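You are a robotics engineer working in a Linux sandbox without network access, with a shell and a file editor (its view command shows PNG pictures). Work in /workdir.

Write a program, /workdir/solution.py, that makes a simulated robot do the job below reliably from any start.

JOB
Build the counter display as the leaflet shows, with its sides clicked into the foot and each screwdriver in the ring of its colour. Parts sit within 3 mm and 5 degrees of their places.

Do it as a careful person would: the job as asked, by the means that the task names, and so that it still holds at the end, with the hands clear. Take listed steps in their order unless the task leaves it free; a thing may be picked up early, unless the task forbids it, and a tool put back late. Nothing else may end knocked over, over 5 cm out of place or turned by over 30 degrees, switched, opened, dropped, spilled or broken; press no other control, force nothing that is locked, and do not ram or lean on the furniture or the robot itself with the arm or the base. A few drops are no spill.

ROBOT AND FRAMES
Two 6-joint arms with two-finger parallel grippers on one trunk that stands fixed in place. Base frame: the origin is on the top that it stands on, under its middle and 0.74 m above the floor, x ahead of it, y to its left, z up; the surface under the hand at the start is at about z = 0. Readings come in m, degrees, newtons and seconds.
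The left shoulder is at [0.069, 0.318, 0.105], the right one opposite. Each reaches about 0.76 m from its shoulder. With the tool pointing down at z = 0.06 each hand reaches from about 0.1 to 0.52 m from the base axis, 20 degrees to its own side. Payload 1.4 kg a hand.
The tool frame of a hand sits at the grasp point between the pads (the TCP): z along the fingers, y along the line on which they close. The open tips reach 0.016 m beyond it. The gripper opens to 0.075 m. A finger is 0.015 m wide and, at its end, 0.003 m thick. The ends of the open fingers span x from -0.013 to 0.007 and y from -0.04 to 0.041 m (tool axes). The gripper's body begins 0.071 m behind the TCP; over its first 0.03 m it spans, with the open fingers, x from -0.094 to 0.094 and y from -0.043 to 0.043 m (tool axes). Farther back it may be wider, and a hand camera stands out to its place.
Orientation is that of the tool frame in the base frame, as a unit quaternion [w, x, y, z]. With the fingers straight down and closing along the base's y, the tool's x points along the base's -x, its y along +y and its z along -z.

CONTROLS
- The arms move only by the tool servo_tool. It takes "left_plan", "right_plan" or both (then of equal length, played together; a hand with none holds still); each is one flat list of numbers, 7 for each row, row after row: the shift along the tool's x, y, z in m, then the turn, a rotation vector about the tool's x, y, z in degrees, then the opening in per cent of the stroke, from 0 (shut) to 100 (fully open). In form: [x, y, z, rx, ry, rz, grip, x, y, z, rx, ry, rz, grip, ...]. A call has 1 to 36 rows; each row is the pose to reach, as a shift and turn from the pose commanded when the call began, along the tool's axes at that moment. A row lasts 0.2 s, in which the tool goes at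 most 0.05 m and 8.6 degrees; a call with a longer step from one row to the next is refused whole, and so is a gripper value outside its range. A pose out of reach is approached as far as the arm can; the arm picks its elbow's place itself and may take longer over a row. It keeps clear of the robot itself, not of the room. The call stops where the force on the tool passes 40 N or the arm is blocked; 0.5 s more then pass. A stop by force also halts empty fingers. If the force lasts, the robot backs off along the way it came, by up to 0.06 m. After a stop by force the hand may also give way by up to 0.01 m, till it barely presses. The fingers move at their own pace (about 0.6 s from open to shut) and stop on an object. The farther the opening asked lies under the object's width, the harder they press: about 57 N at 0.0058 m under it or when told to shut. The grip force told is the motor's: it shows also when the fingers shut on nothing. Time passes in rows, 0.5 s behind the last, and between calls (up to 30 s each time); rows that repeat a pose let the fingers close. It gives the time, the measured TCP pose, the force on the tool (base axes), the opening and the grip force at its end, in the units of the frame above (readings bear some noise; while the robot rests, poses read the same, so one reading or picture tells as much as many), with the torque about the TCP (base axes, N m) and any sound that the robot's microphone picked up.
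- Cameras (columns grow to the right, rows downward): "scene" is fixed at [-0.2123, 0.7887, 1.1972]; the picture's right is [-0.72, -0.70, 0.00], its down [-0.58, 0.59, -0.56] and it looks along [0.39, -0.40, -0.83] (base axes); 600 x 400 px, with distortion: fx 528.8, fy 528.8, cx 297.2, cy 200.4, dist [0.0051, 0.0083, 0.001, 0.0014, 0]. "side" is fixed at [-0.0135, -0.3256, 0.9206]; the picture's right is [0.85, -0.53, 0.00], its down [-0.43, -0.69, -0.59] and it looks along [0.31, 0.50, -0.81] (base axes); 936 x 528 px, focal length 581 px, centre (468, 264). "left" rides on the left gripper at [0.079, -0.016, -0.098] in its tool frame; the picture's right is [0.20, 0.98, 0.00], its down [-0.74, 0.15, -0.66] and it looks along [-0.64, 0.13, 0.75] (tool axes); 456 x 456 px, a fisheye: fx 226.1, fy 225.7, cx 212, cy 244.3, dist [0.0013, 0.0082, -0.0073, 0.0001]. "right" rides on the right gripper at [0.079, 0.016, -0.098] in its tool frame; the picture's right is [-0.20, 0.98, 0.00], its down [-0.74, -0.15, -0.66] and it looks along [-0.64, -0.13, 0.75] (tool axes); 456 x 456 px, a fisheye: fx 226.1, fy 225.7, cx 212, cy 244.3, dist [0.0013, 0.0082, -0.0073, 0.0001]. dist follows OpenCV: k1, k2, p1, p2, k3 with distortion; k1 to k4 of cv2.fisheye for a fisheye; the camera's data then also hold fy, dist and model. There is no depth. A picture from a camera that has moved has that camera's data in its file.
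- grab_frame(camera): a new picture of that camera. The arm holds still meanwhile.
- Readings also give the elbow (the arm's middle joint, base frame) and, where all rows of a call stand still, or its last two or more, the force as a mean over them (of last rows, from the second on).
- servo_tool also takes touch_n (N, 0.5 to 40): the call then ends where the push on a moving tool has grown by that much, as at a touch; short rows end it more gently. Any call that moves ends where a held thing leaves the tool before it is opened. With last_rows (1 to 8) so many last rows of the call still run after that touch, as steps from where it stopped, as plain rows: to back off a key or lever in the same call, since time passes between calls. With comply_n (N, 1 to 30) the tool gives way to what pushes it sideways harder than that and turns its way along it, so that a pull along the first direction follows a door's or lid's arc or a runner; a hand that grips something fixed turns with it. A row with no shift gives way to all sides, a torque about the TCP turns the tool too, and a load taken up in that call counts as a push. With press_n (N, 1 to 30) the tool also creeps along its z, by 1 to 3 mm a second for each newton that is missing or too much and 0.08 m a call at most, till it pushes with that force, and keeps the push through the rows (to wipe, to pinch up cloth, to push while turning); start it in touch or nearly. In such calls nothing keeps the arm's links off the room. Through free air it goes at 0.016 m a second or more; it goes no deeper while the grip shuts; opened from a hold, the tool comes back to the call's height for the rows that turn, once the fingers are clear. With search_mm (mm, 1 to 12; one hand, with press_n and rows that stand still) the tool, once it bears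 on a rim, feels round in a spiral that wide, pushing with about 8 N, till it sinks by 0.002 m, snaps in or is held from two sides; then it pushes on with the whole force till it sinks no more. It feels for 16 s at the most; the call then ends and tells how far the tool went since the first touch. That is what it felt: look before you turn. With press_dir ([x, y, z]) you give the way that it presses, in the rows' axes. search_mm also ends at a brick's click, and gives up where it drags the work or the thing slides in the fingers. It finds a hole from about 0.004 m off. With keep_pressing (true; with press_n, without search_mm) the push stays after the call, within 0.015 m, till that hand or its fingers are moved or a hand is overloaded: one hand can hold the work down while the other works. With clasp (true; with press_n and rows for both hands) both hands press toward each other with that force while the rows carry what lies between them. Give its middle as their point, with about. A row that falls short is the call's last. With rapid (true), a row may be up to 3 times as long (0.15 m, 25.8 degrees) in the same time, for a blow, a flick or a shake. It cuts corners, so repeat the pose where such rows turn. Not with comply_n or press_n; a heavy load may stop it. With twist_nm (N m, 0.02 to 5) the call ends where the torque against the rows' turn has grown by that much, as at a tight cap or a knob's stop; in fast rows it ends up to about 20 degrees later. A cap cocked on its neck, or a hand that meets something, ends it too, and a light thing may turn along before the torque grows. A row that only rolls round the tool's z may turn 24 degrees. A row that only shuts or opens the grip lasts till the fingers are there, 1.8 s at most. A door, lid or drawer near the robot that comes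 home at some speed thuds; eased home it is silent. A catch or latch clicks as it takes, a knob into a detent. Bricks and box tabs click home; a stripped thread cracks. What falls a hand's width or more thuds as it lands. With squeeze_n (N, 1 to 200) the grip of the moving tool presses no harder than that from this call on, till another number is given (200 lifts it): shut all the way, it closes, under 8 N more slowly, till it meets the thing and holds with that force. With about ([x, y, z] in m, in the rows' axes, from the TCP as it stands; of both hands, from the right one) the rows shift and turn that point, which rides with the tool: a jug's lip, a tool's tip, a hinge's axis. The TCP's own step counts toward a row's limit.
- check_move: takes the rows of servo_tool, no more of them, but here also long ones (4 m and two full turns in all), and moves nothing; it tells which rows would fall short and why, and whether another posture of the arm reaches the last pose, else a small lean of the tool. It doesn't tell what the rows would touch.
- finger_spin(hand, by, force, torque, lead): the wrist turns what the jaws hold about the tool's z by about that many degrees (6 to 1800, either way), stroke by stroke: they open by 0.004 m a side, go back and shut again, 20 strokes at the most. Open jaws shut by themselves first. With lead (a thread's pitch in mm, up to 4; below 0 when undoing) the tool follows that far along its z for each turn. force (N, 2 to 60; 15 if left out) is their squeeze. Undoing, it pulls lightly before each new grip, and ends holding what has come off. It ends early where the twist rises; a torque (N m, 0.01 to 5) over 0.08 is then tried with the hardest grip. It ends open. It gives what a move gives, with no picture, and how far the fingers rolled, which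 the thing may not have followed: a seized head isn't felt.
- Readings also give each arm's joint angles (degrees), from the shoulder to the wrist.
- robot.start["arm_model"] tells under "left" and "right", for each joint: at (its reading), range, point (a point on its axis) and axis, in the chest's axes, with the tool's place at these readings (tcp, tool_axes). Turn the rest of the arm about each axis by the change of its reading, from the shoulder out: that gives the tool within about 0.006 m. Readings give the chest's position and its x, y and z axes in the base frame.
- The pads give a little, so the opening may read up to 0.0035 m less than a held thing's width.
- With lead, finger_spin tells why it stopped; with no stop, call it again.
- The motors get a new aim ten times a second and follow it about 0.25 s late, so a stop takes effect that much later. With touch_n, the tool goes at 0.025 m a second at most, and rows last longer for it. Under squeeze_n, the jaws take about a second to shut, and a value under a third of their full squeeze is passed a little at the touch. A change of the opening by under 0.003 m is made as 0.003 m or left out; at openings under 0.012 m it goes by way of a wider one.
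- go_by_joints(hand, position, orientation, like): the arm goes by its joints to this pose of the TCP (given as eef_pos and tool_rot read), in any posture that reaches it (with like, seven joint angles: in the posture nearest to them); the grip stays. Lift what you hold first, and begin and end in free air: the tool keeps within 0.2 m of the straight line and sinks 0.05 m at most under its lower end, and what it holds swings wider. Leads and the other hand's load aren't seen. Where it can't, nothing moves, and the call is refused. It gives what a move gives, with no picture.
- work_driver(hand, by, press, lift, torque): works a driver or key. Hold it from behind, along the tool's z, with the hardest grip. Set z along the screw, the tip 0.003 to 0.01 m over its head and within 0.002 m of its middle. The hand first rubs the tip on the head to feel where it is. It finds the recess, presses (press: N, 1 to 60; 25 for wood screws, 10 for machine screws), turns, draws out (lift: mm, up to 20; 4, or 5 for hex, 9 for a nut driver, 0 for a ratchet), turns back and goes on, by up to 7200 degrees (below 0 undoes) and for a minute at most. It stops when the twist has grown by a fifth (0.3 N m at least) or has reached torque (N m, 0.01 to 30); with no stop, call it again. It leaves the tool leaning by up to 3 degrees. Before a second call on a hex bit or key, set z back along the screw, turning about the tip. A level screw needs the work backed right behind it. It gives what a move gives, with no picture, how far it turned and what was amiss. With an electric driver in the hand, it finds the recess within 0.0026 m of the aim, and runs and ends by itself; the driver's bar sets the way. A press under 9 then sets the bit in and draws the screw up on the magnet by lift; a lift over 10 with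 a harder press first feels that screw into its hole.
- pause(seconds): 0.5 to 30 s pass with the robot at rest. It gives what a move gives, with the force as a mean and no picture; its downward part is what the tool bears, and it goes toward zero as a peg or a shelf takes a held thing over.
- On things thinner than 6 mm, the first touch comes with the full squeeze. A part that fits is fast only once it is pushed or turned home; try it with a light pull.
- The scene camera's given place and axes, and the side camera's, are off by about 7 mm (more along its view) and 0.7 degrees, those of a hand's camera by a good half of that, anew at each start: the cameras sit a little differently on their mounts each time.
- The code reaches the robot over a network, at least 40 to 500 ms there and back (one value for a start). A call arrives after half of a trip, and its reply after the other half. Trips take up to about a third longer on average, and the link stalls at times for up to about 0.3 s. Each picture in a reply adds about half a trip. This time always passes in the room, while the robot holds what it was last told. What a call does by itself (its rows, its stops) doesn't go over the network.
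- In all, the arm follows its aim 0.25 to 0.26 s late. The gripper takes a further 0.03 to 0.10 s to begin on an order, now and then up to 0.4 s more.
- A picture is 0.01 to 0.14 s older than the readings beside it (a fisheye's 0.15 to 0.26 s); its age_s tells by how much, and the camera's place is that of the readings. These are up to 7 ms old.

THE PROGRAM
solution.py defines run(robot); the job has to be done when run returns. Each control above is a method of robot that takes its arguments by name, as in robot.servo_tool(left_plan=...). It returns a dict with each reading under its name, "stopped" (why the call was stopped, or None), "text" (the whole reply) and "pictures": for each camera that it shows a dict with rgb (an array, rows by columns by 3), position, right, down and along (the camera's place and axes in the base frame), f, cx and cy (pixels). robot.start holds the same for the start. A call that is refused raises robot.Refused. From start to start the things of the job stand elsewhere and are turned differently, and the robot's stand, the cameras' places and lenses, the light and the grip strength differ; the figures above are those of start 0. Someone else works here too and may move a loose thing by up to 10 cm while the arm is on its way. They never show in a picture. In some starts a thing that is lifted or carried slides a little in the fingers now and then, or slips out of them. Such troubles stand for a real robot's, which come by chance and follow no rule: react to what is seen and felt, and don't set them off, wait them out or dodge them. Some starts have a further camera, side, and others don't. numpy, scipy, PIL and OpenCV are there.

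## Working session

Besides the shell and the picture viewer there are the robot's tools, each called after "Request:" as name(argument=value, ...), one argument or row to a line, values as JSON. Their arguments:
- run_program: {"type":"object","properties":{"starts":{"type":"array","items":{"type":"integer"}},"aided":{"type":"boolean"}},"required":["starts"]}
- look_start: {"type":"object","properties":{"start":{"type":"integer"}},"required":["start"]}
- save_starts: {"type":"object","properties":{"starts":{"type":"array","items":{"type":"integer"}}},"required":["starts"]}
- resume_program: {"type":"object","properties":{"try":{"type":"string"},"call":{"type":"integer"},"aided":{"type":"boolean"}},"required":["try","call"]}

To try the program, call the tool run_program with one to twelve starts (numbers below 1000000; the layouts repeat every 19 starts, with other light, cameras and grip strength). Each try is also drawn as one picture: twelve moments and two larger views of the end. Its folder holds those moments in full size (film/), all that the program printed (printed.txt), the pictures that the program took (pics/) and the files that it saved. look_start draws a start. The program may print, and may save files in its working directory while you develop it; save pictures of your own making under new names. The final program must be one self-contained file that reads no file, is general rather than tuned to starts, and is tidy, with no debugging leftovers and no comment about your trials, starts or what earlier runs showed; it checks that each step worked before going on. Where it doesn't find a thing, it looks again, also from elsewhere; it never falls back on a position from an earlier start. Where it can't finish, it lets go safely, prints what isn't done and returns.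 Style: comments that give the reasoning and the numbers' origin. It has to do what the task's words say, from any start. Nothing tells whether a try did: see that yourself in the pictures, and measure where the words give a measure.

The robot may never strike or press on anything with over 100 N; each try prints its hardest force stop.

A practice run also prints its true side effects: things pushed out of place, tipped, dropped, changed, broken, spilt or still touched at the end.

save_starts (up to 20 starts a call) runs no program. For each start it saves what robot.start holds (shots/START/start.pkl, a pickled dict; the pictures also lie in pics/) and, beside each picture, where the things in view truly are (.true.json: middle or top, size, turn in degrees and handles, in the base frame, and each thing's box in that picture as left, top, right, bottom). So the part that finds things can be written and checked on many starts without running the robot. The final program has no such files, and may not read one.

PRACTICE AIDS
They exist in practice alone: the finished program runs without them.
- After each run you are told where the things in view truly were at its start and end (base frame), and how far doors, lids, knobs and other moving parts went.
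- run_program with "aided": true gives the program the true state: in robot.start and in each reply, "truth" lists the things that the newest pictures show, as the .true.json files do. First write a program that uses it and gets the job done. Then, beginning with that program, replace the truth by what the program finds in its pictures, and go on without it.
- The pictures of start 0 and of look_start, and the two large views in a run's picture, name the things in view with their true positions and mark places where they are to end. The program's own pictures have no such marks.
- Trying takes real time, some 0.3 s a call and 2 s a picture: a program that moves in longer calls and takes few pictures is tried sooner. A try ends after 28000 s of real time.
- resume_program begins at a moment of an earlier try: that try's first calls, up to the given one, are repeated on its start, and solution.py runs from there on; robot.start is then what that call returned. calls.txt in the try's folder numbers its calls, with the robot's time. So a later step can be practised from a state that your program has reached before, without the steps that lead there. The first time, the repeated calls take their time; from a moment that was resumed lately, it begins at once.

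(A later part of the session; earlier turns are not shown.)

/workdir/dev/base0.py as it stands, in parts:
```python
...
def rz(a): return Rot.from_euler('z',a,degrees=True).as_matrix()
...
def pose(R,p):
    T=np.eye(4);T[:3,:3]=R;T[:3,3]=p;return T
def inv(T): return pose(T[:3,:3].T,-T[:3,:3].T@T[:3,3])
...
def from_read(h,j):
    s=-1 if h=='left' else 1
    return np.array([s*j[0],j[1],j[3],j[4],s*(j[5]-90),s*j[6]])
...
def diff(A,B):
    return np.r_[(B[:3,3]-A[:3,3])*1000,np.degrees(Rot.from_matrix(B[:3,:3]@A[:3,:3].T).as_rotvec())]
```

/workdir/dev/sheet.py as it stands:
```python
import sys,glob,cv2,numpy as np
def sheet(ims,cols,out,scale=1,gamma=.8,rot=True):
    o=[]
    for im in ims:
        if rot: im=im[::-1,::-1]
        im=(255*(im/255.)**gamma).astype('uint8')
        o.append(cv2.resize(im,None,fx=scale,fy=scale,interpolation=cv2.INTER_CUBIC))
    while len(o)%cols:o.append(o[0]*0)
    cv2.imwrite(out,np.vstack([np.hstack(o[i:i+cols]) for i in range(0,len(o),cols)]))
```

View /workdir/v/a.png

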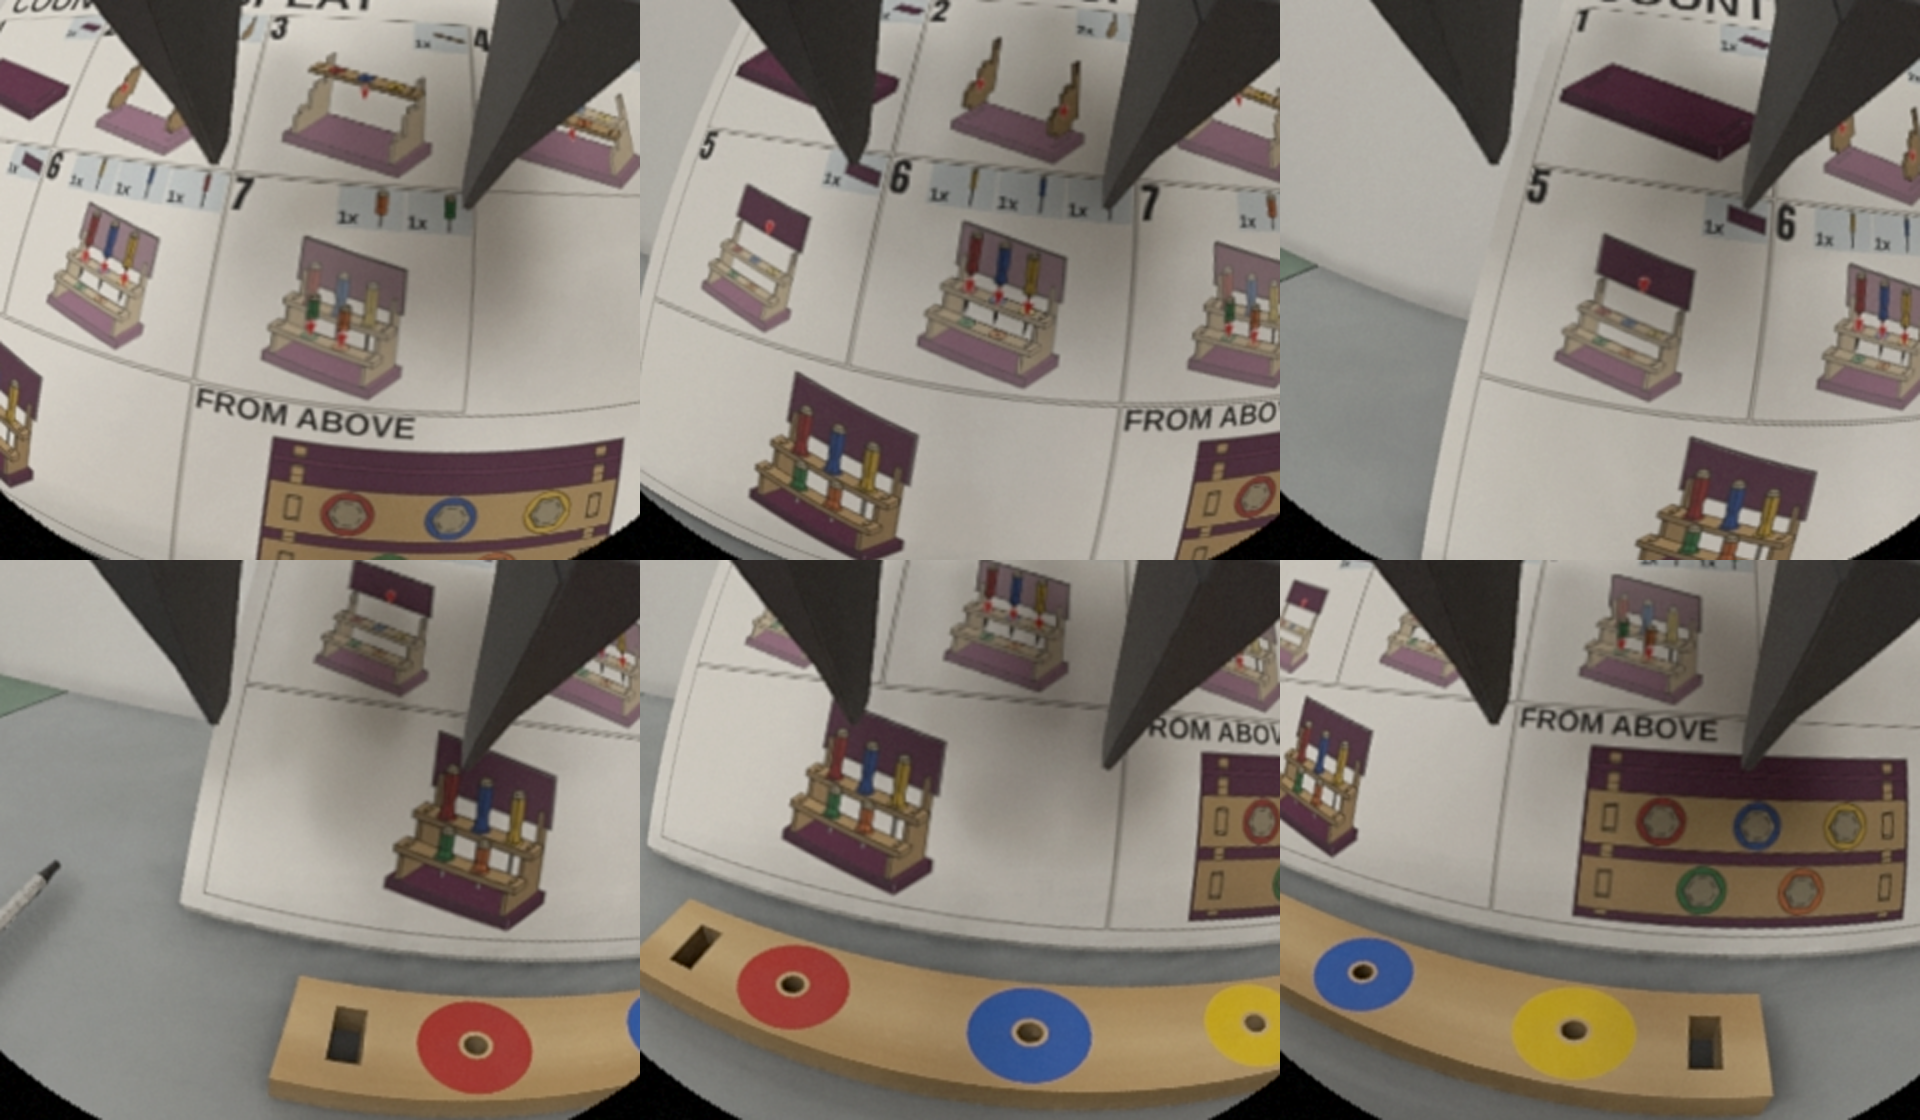

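View /workdir/v/b.png

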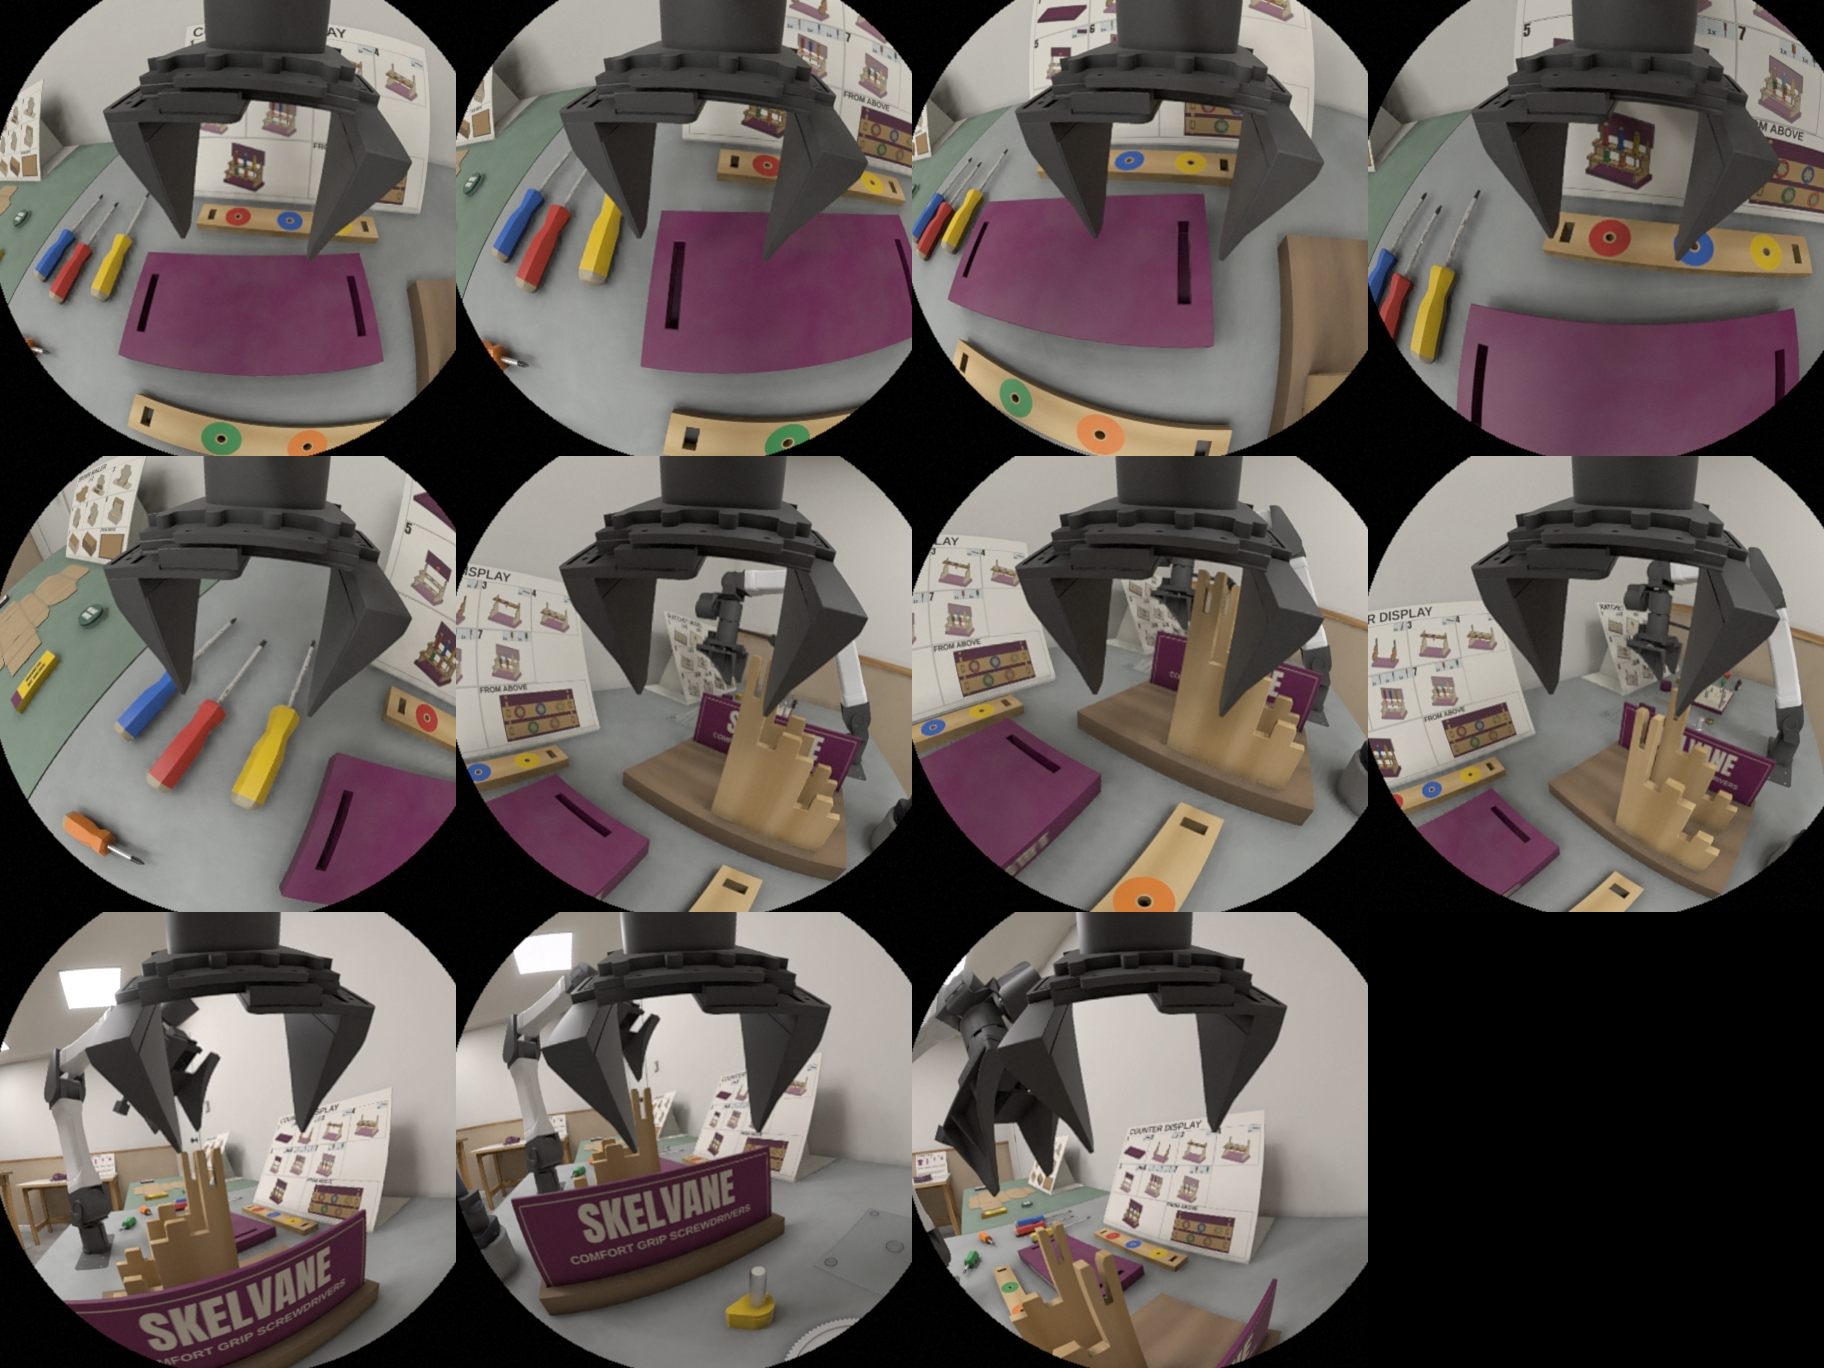

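```bash
cd /workdir; python3 -c "
import sys;sys.path.insert(0,'dev')
from sheet import *
import pickle
L=pickle.load(open('runs/003_start12/log.pkl','rb'))
ims=[g['pictures'][list(g['pictures'])[0]]['rgb'][::-1,::-1,::-1] for r,g in L]
o=[ims[15][210:400,100:290],ims[12][190:380,230:420],ims[9][170:360,190:380],ims[11][190:380,130:320]]
d=pickle.load(open('shots/18/start.pkl','rb'));o.append(d['pictures']['scene']['rgb'][150:245,160:255,::-1].repeat(2,0).repeat(2,1))
o.append(ims[17][266:456,80:270])
sheet(o,3,'v/a.png',3,rot=False)
for s in (2,18): print(pickle.load(open(f'shots/{s}/start.pkl','rb'))['pictures']['side']['position'])
"
```

```text
[-0.6886  1.1526  1.31  ]
[ 0.137  -0.7787  1.1915]
```

View /workdir/v/a.png

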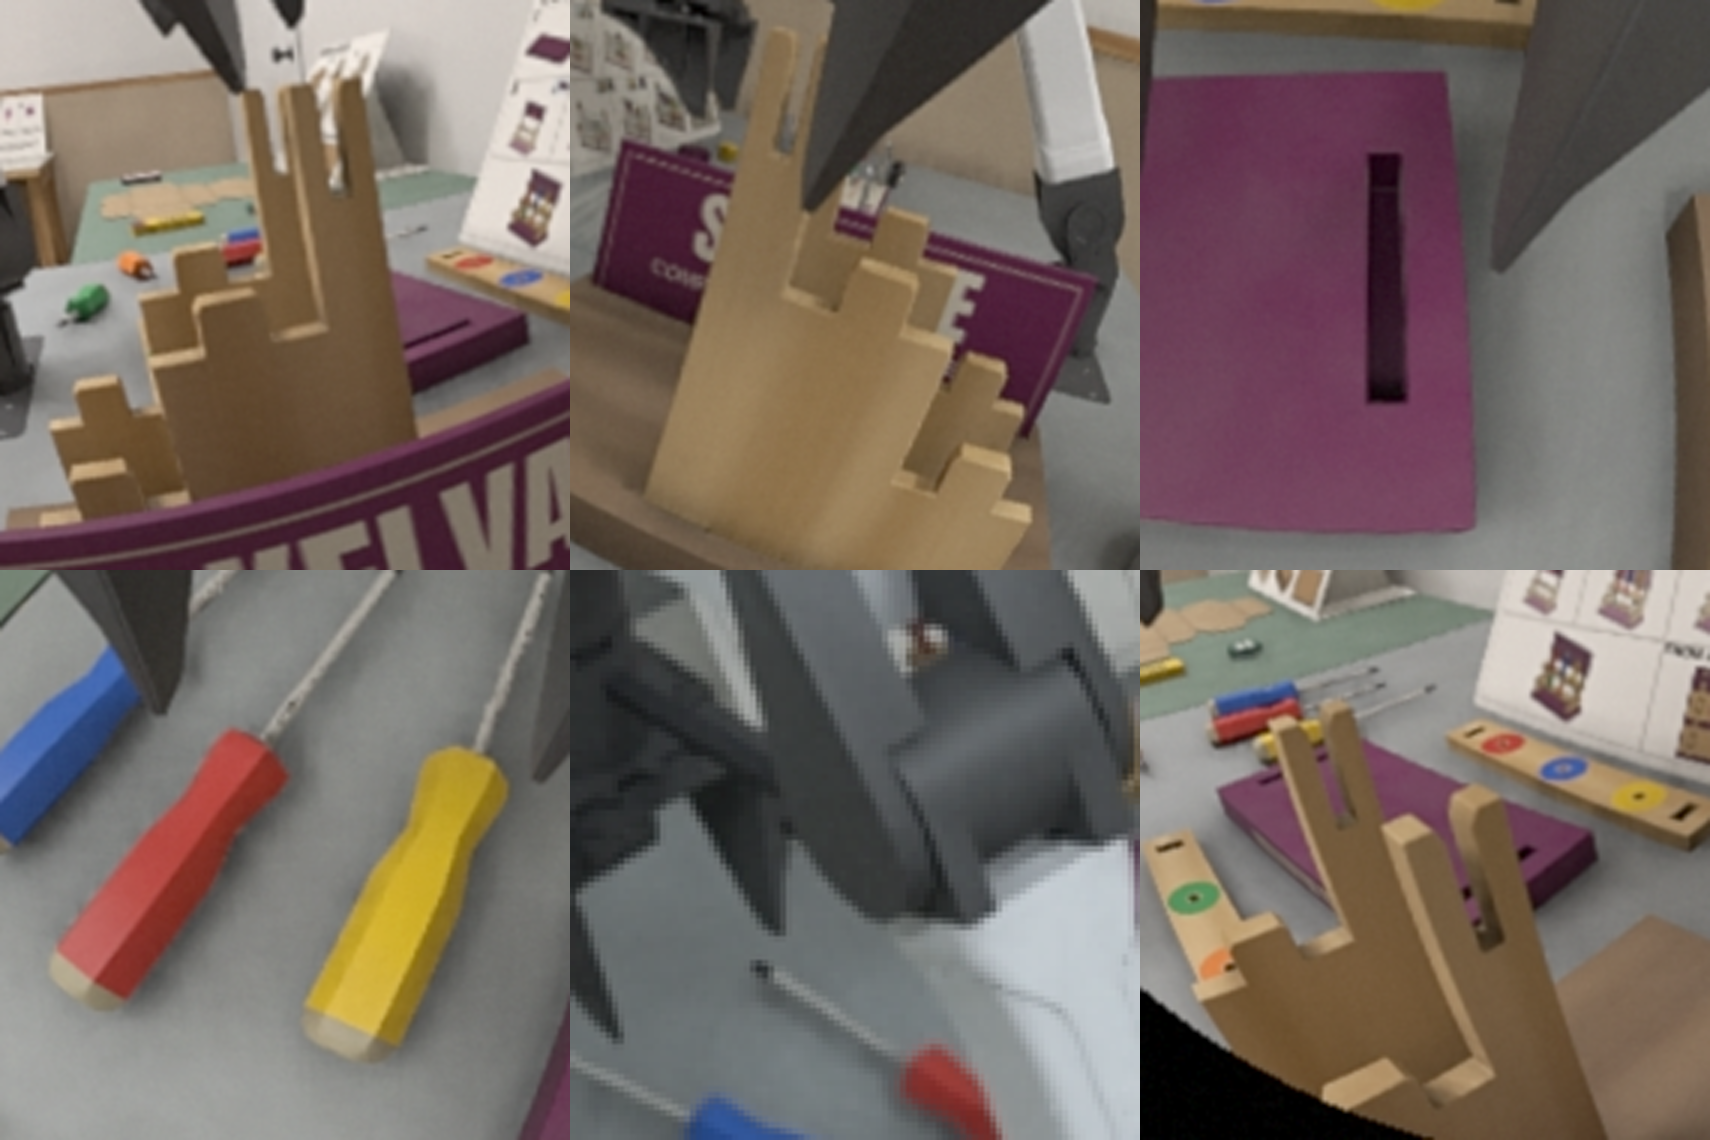

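```bash
cd /workdir; cat > dev/col.py <<'EOF'
import pickle,json,glob,cv2,numpy as np
def proj(p,P):
    Q=(np.array(P)-p['position'])@np.array([p['right'],p['down'],p['along']]).T
    return (p['f']*Q[:2]/Q[2]+[p['cx'],p['cy']])
for s in range(19):
    d=pickle.load(open(f'shots/{s}/start.pkl','rb'))
    o=[]
    for c in ('scene','side','left','right'):
        im=d['pictures'][c]['rgb'].astype(float)
        px=im.reshape(-1,3);px=px[(px.mean(1)>50)&(px.max(1)<250)]
        l=np.log((px[:,[0,2]]+2)/(px[:,1:2]+2))
        H,e1,e2=np.histogram2d(l[:,0],l[:,1],bins=60,range=[[-.3,.3],[-.3,.3]]);H=cv2.GaussianBlur(H,(0,0),1.5)
        i,j=np.unravel_index(H.argmax(),H.shape)
        o.append('%s %5.2f %5.2f m%3d p99 %3d'%(c[:2],e1[i],e2[j],np.median(px),np.percentile(im,99)))
    print(s,' | '.join(o))
L=pickle.load(open('runs/003_start12/log.pkl','rb'))
ims=[g['pictures'][list(g['pictures'])[0]]['rgb'][::-1,::-1] for r,g in L]
for n,k,u,v in (('table',7,60,330),('foot',7,250,320),('footside',13,120,430),('rail',7,180,425),('red',11,185,310),('yel',11,270,300),('blue',11,140,255),('orange',11,85,375),('green',7,215,430),('oring',9,200,425),('rest',9,420,300),('side',12,290,330),('side dark',15,210,330),('grip',7,150,150),('grip',7,360,160),('leaf',7,280,180),('cap',11,245,345),('mat',11,60,130)):
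    c=ims[k][v-1:v+2,u-1:u+2].reshape(-1,3).mean(0);print(n,c.round(),cv2.cvtColor(np.float32(c/255)[None,None],cv2.COLOR_RGB2HSV).ravel().round(2))
EOF
python3 dev/col.py; python3 -c "
import sys;sys.path.insert(0,'dev')
from sheet import *
import pickle
o=[]
for s in (1,2,5,7,9,11,14,18):
    d=pickle.load(open(f'shots/{s}/start.pkl','rb'));o.append(d['pictures']['left']['rgb'][:,:,::-1])
sheet(o,4,'v/a.png',1,1)
"
```

```text
0 sc  0.05 -0.09 m 90 p99 183 | si  0.11 -0.11 m 94 p99 163 | le  0.03 -0.08 m 87 p99 160 | ri  0.01 -0.07 m 78 p99 162
1 sc  0.00 -0.07 m112 p99 194 | si -0.04 -0.04 m116 p99 207 | le -0.05 -0.01 m 98 p99 201 | ri -0.04 -0.06 m119 p99 210
2 sc -0.01  0.00 m111 p99 199 | si  0.01 -0.04 m107 p99 194 | le -0.04  0.00 m104 p99 219 | ri  0.03 -0.03 m107 p99 190
3 sc -0.03  0.01 m114 p99 189 | si  0.00 -0.04 m100 p99 210 | le -0.06  0.01 m100 p99 177 | ri -0.05  0.03 m 95 p99 165
4 sc -0.01 -0.02 m102 p99 177 | si -0.02 -0.01 m109 p99 197 | le -0.09  0.02 m132 p99 210 | ri -0.10  0.04 m 97 p99 160
5 sc -0.03 -0.05 m109 p99 187 | si  0.00 -0.07 m100 p99 195 | le  0.02 -0.05 m 97 p99 183 | ri  0.02 -0.05 m 87 p99 164
6 sc  0.03 -0.07 m119 p99 221 | si  0.03 -0.08 m128 p99 228 | le  0.03 -0.06 m101 p99 221 | ri  0.01 -0.05 m106 p99 189
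7 sc  0.07 -0.08 m106 p99 197 | si  0.01 -0.06 m114 p99 227 | le -0.01 -0.03 m112 p99 209 | ri  0.05 -0.11 m 88 p99 205
8 sc -0.04 -0.04 m108 p99 195 | si -0.03 -0.05 m 99 p99 186 | le -0.07 -0.04 m 86 p99 183 | ri -0.01 -0.06 m 87 p99 153
9 sc  0.06 -0.05 m 96 p99 174 | si  0.06 -0.07 m 90 p99 172 | le  0.02 -0.05 m101 p99 191 | ri  0.04 -0.03 m 84 p99 167
10 sc  0.02 -0.04 m112 p99 179 | si  0.03 -0.05 m 99 p99 180 | le -0.16 -0.11 m131 p99 236 | ri  0.01 -0.03 m 82 p99 173
11 sc  0.08 -0.13 m110 p99 210 | si  0.06 -0.10 m113 p99 195 | le  0.02 -0.10 m108 p99 207 | ri  0.03 -0.10 m 95 p99 213
12 sc -0.01 -0.03 m123 p99 227 | si  0.03 -0.06 m125 p99 211 | le -0.01 -0.04 m 93 p99 174 | ri  0.00 -0.02 m102 p99 199
13 sc  0.05 -0.10 m137 p99 245 | si -0.02 -0.05 m119 p99 217 | le -0.02 -0.05 m132 p99 215 | ri -0.07 -0.05 m111 p99 223
14 sc -0.02 -0.03 m113 p99 216 | si  0.00 -0.06 m126 p99 213 | le -0.01 -0.03 m121 p99 227 | ri  0.01 -0.07 m 90 p99 177
15 sc  0.04 -0.08 m141 p99 227 | si  0.08 -0.11 m138 p99 253 | le  0.01 -0.05 m135 p99 225 | ri  0.00 -0.05 m114 p99 235
16 sc  0.03 -0.07 m118 p99 206 | si -0.03  0.00 m116 p99 218 | le  0.00 -0.05 m 90 p99 186 | ri -0.09 -0.01 m 91 p99 153
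17 sc  0.04 -0.08 m114 p99 195 | si  0.02 -0.05 m119 p99 208 | le  0.02 -0.05 m 97 p99 181 | ri -0.01 -0.05 m 94 p99 170
18 sc -0.04 -0.02 m 97 p99 184 | si  0.00 -0.04 m109 p99 195 | le -0.02 -0.04 m 99 p99 184 | ri  0.05 -0.08 m 88 p99 185
table [143. 144. 142.] [8.348e+01 2.000e-02 5.700e-01]
foot [80. 33. 59.] [3.272e+02 5.900e-01 3.100e-01]
footside [97. 97. 95.] [5.25e+01 2.00e-02 3.80e-01]
rail [166. 138.  95.] [36.56  0.43  0.65]
red [105.  30.  23.] [4.82 0.78 0.41]
yel [194. 157.  24.] [47.12  0.87  0.76]
blue [ 48.  77. 143.] [221.84   0.67   0.56]
orange [209. 122.  69.] [22.51  0.67  0.82]
green [ 52. 114.  63.] [130.45   0.54   0.45]
oring [209. 117.  64.] [22.12  0.69  0.82]
rest [100.  80.  59.] [30.08  0.4   0.39]
side [133. 105.  68.] [34.23  0.49  0.52]
side dark [87. 64. 41.] [29.56  0.52  0.34]
grip [33. 32. 30.] [27.86  0.09  0.13]
grip [51. 49. 47.] [24.83  0.06  0.2 ]
leaf [150. 143. 132.] [35.84  0.11  0.59]
cap [160. 150. 122.] [43.19  0.24  0.63]
mat [150. 126.  93.] [34.95  0.38  0.59]
```

View /workdir/v/a.png

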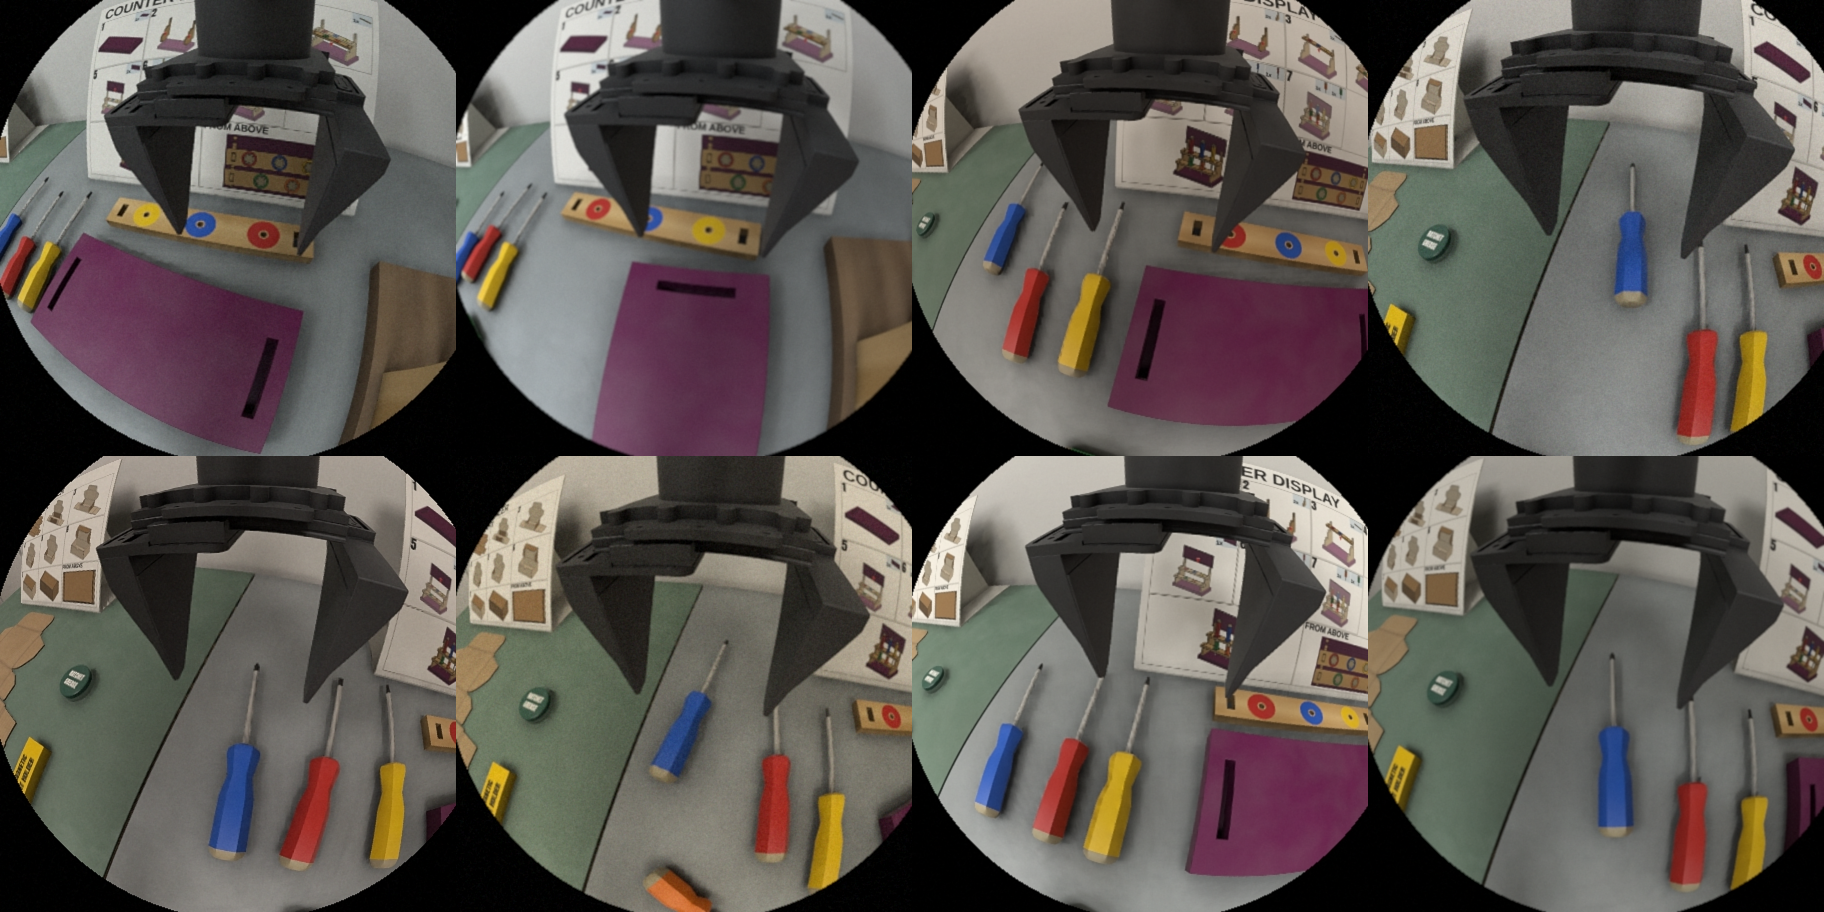

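```bash
cd /workdir; cat > dev/vis0.py <<'EOF'
from base0 import *
from scipy.optimize import least_squares
def apply(T,P): return np.asarray(P,float)@T[:3,:3].T+T[:3,3]
def twist(x): return pose(Rot.from_rotvec(x[3:]).as_matrix(),x[:3])
class Pic:
    def __init__(s,p):
        s.p=p;s.rgb=p['rgb'];s.im=p['rgb'].astype(np.float32)
        R=np.array([p['right'],p['down'],p['along']]).T;u,_,v=np.linalg.svd(R)
        s.T0=pose(u@v,p['position']);s.T=s.T0.copy()
    def pc(s,Q):
        p=s.p;k=p.get('dist',np.zeros(5))
        if p.get('model')=='fisheye':
            r=np.hypot(Q[...,0],Q[...,1])+1e-12;t=np.arctan2(r,Q[...,2]);t2=t*t
            g=t*(1+t2*(k[0]+t2*(k[1]+t2*(k[2]+t2*k[3]))))/r;x,y=Q[...,0]*g,Q[...,1]*g
        else:
            a,b=Q[...,0]/Q[...,2],Q[...,1]/Q[...,2];r2=a*a+b*b;g=1+r2*(k[0]+r2*(k[1]+r2*k[4]))
            x=a*g+2*k[2]*a*b+k[3]*(r2+2*a*a);y=b*g+k[2]*(r2+2*b*b)+2*k[3]*a*b
        return np.stack([p['f']*x+p['cx'],p.get('fy',p['f'])*y+p['cy']],-1)
    def proj(s,P,T=None): return s.pc(apply(inv(s.T if T is None else T),P))
    def rect(s,O,U,V,ur,vr,res=.00025):
        u=np.arange(ur[0],ur[1],res);v=np.arange(vr[1],vr[0],-res)
        P=np.array(O)+u[None,:,None]*np.array(U)+v[:,None,None]*np.array(V)
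        uv=s.proj(P).astype(np.float32)
        return cv2.remap(s.rgb,uv[...,0],uv[...,1],cv2.INTER_CUBIC)
def samp(im,uv):
    sh=uv.shape[:-1];uv=uv.reshape(sh[0],-1,2).astype(np.float32)
    o=cv2.remap(im,uv[...,0],uv[...,1],cv2.INTER_LINEAR,borderMode=cv2.BORDER_REPLICATE)
    return o.reshape(sh+im.shape[2:])
def classes(im):
    h=cv2.cvtColor(cv2.GaussianBlur(im,(0,0),.6)/255,cv2.COLOR_RGB2HSV);H,S,V=h[...,0],h[...,1],h[...,2]
    up=lambda x,a,b:np.clip((x-a)/(b-a),0,1)
    hue=lambda c,w:up(np.abs((H-c+180)%360-180),w*1.5,w)
    return dict(purple=hue(325,22)*up(S,.15,.35)*up(V,.04,.1),wood=hue(34,12)*up(S,.2,.36)*up(V,.1,.2),dark=up(V,.34,.26)*up(S,.3,.2))
def box_sil(T,lo,hi,cam,step=.004):
    """silhouette samples of a box: points, tangents, outward hints"""
    lo,hi=np.array(lo),np.array(hi);c=apply(inv(T),cam);P=[];D=[];N=[]
    for a in range(3):
        b,d=(a+1)%3,(a+2)%3
        for sb in (0,1):
            for sd in (0,1):
                p=np.zeros(3);p[b]=(lo,hi)[sb][b];p[d]=(lo,hi)[sd][d]
                f1=(c[b]-p[b])*(2*sb-1)>0;f2=(c[d]-p[d])*(2*sd-1)>0
                if f1==f2: continue
                if (b==2 and sb==0) or (d==2 and sd==0): w=.3
                else: w=1
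                n=np.zeros(3);n[b]=2*sb-1;n[d]=2*sd-1
                for t in np.arange(lo[a]+.003,hi[a]-.002,step):
                    p=p.copy();p[a]=t;P.append(p);D.append(np.eye(3)[a]);N.append(n*w)
    return apply(T,P),np.array(D)@T[:3,:3].T,np.array(N)@T[:3,:3].T
def measure(pic,cm,P,D,N,R,T=None):
    uv=pic.proj(P,T);t=pic.proj(P+D*1e-4,T)-uv;t/=np.linalg.norm(t,axis=1)[:,None]
    n=np.c_[-t[:,1],t[:,0]];n*=np.sign(((pic.proj(P+N*1e-4,T)-uv)*n).sum(1))[:,None]
    s=np.arange(-R-3,R+3.01,.5);g=uv[:,None]+s[None,:,None]*n[:,None]
    c=sum(samp(pic.im,g+k*t[:,None]) for k in (-1,0,1))/3;m=samp(cm,g);dk=samp(pic.cl['dark'],g)
    G=np.linalg.norm(c[:,2:]-c[:,:-2],axis=2);G=cv2.GaussianBlur(G,(5,1),1.0)[:,5:-5]
    sc=np.sqrt(G)*np.clip(m[:,2:-10]-m[:,10:-2],0,1)*(1-dk[:,12:])*np.exp(-.5*(s[6:-6]/R)**2)
    k=sc.argmax(1);i=np.arange(len(k));ok=sc[i,k]>1
    for _ in range(3):
        k=np.clip(k,1,G.shape[1]-2);k=k+np.stack([G[i,k-1],G[i,k],G[i,k+1]]).argmax(0)-1
    k=np.clip(k,1,G.shape[1]-2);a,b,c=G[i,k-1],G[i,k],G[i,k+1]
    off=s[6:-6][k]+.5*np.clip(.5*(a-c)/np.minimum(a-2*b+c,-1e-6),-1,1)
    q=uv+off[:,None]*n;ok&=(np.linalg.norm(q-228,axis=1)<235)&(q.min(1)>3)&(q.max(1)<452)
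    return q,n,ok
def fitcam(pic,objs,ranges=(30,15,8,4,2.5,2.5)):
    pic.cl=classes(pic.im)
    for R in ranges:
        A=[]
        for T,lo,hi,c in objs:
            P,D,N=box_sil(T,lo,hi,pic.T[:3,3]);q,n,ok=measure(pic,pic.cl[c],P,D,N,R);A.append((P[ok],q[ok],n[ok],np.linalg.norm(N[ok],axis=1)))
        P,q,n,w=[np.concatenate(x) for x in zip(*A)]
        f=lambda x:np.r_[w*((pic.proj(P,pic.T0@twist(x))-q)*n).sum(1),x[:3]/.02,x[3:]/.1]
        E=inv(pic.T0)@pic.T;x0=np.r_[E[:3,3],Rot.from_matrix(E[:3,:3]).as_rotvec()]
        o=least_squares(f,x0,loss='cauchy',f_scale=R/6,x_scale=[.01]*3+[.05]*3);pic.T=pic.T0@twist(o.x)
    pic.q=q;return len(P),np.median(np.abs(o.fun))
EOF
cat > dev/m1.py <<'EOF'
from vis0 import *
L=pickle.load(open('runs/003_start12/log.pkl','rb'))
foot=pose(rz(8),[.336,.272,0]);r3=pose(rz(1),[.471,.24,0]);r2=pose(rz(1),[.202,.238,0]);rest=pose(rz(0),[.243,-.011,0]);sign=pose(rz(90),[.243,-.081,.005])
objs=[(foot,[-.066,-.13,0],[.066,.13,.026],'purple'),(r3,[-.02,-.128,0],[.02,.128,.014],'wood'),(r2,[-.02,-.128,0],[.02,.128,.014],'wood'),(rest,[-.138,-.088,0],[.138,.088,.025],'wood'),(sign,[-.0025,-.13,.02],[.0025,.13,.11],'purple')]
pics=[]
for k,(r,g) in enumerate(L):
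    h=list(g['pictures'])[0];p=Pic(g['pictures'][h]);pics.append(p)
    if k<7: continue
    o=fitcam(p,objs);print(k,h,o,diff(p.T0,p.T).round(1),from_read(h,r[h+'_joint angles']))
pickle.dump(pics,open('v/pics.pkl','wb'))
a=[pics[k].rect(apply(foot,[0,y,.026]),-foot[:3,1],foot[:3,0],(-.04,.04),(-.075,.075)) for k,y in ((8,.11),(9,-.11))]
b=[pics[k].rect([.203,y,0],[1,0,0],[0,0,1],(-.075,.075),(.01,.21)) for k,y in ((12,.0635),(14,.0635),(15,-.0155))]
def grid(im,x0,y1):
    im=im.copy()
    for i in range(im.shape[1]):
        if round(x0*4000+i)%40==0: im[::4,i]=(0,255,255) if round(x0*4000+i) else (255,0,0)
    for j in range(im.shape[0]):
        if round(y1*4000-j)%40==0: im[j,::4]=(0,255,255) if round(y1*4000-j)%200 else (255,0,0)
    return im
cv2.imwrite('v/a.png',np.hstack([grid(i,-.075,.21) for i in b])[:,:,::-1])
cv2.imwrite('v/b.png',np.hstack([grid(i,-.04,.075) for i in a]+[grid(pics[10].rect(apply(r3,[0,0,.014]),-r3[:3,1],r3[:3,0],(-.14,.14),(-.075,.075)),-.14,.075)])[:,:,::-1])
EOF
PYTHONPATH=dev python3 dev/m1.py
```

```text
Traceback (most recent call last):
  File "/workdir/dev/m1.py", line 1, in <module>
    from vis0 import *
  File "/workdir/dev/vis0.py", line 1, in <module>
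    from base0 import *
  File "/workdir/dev/base0.py", line 3, in <module>
    import cv2
ModuleNotFoundError: No module named 'cv2'
```

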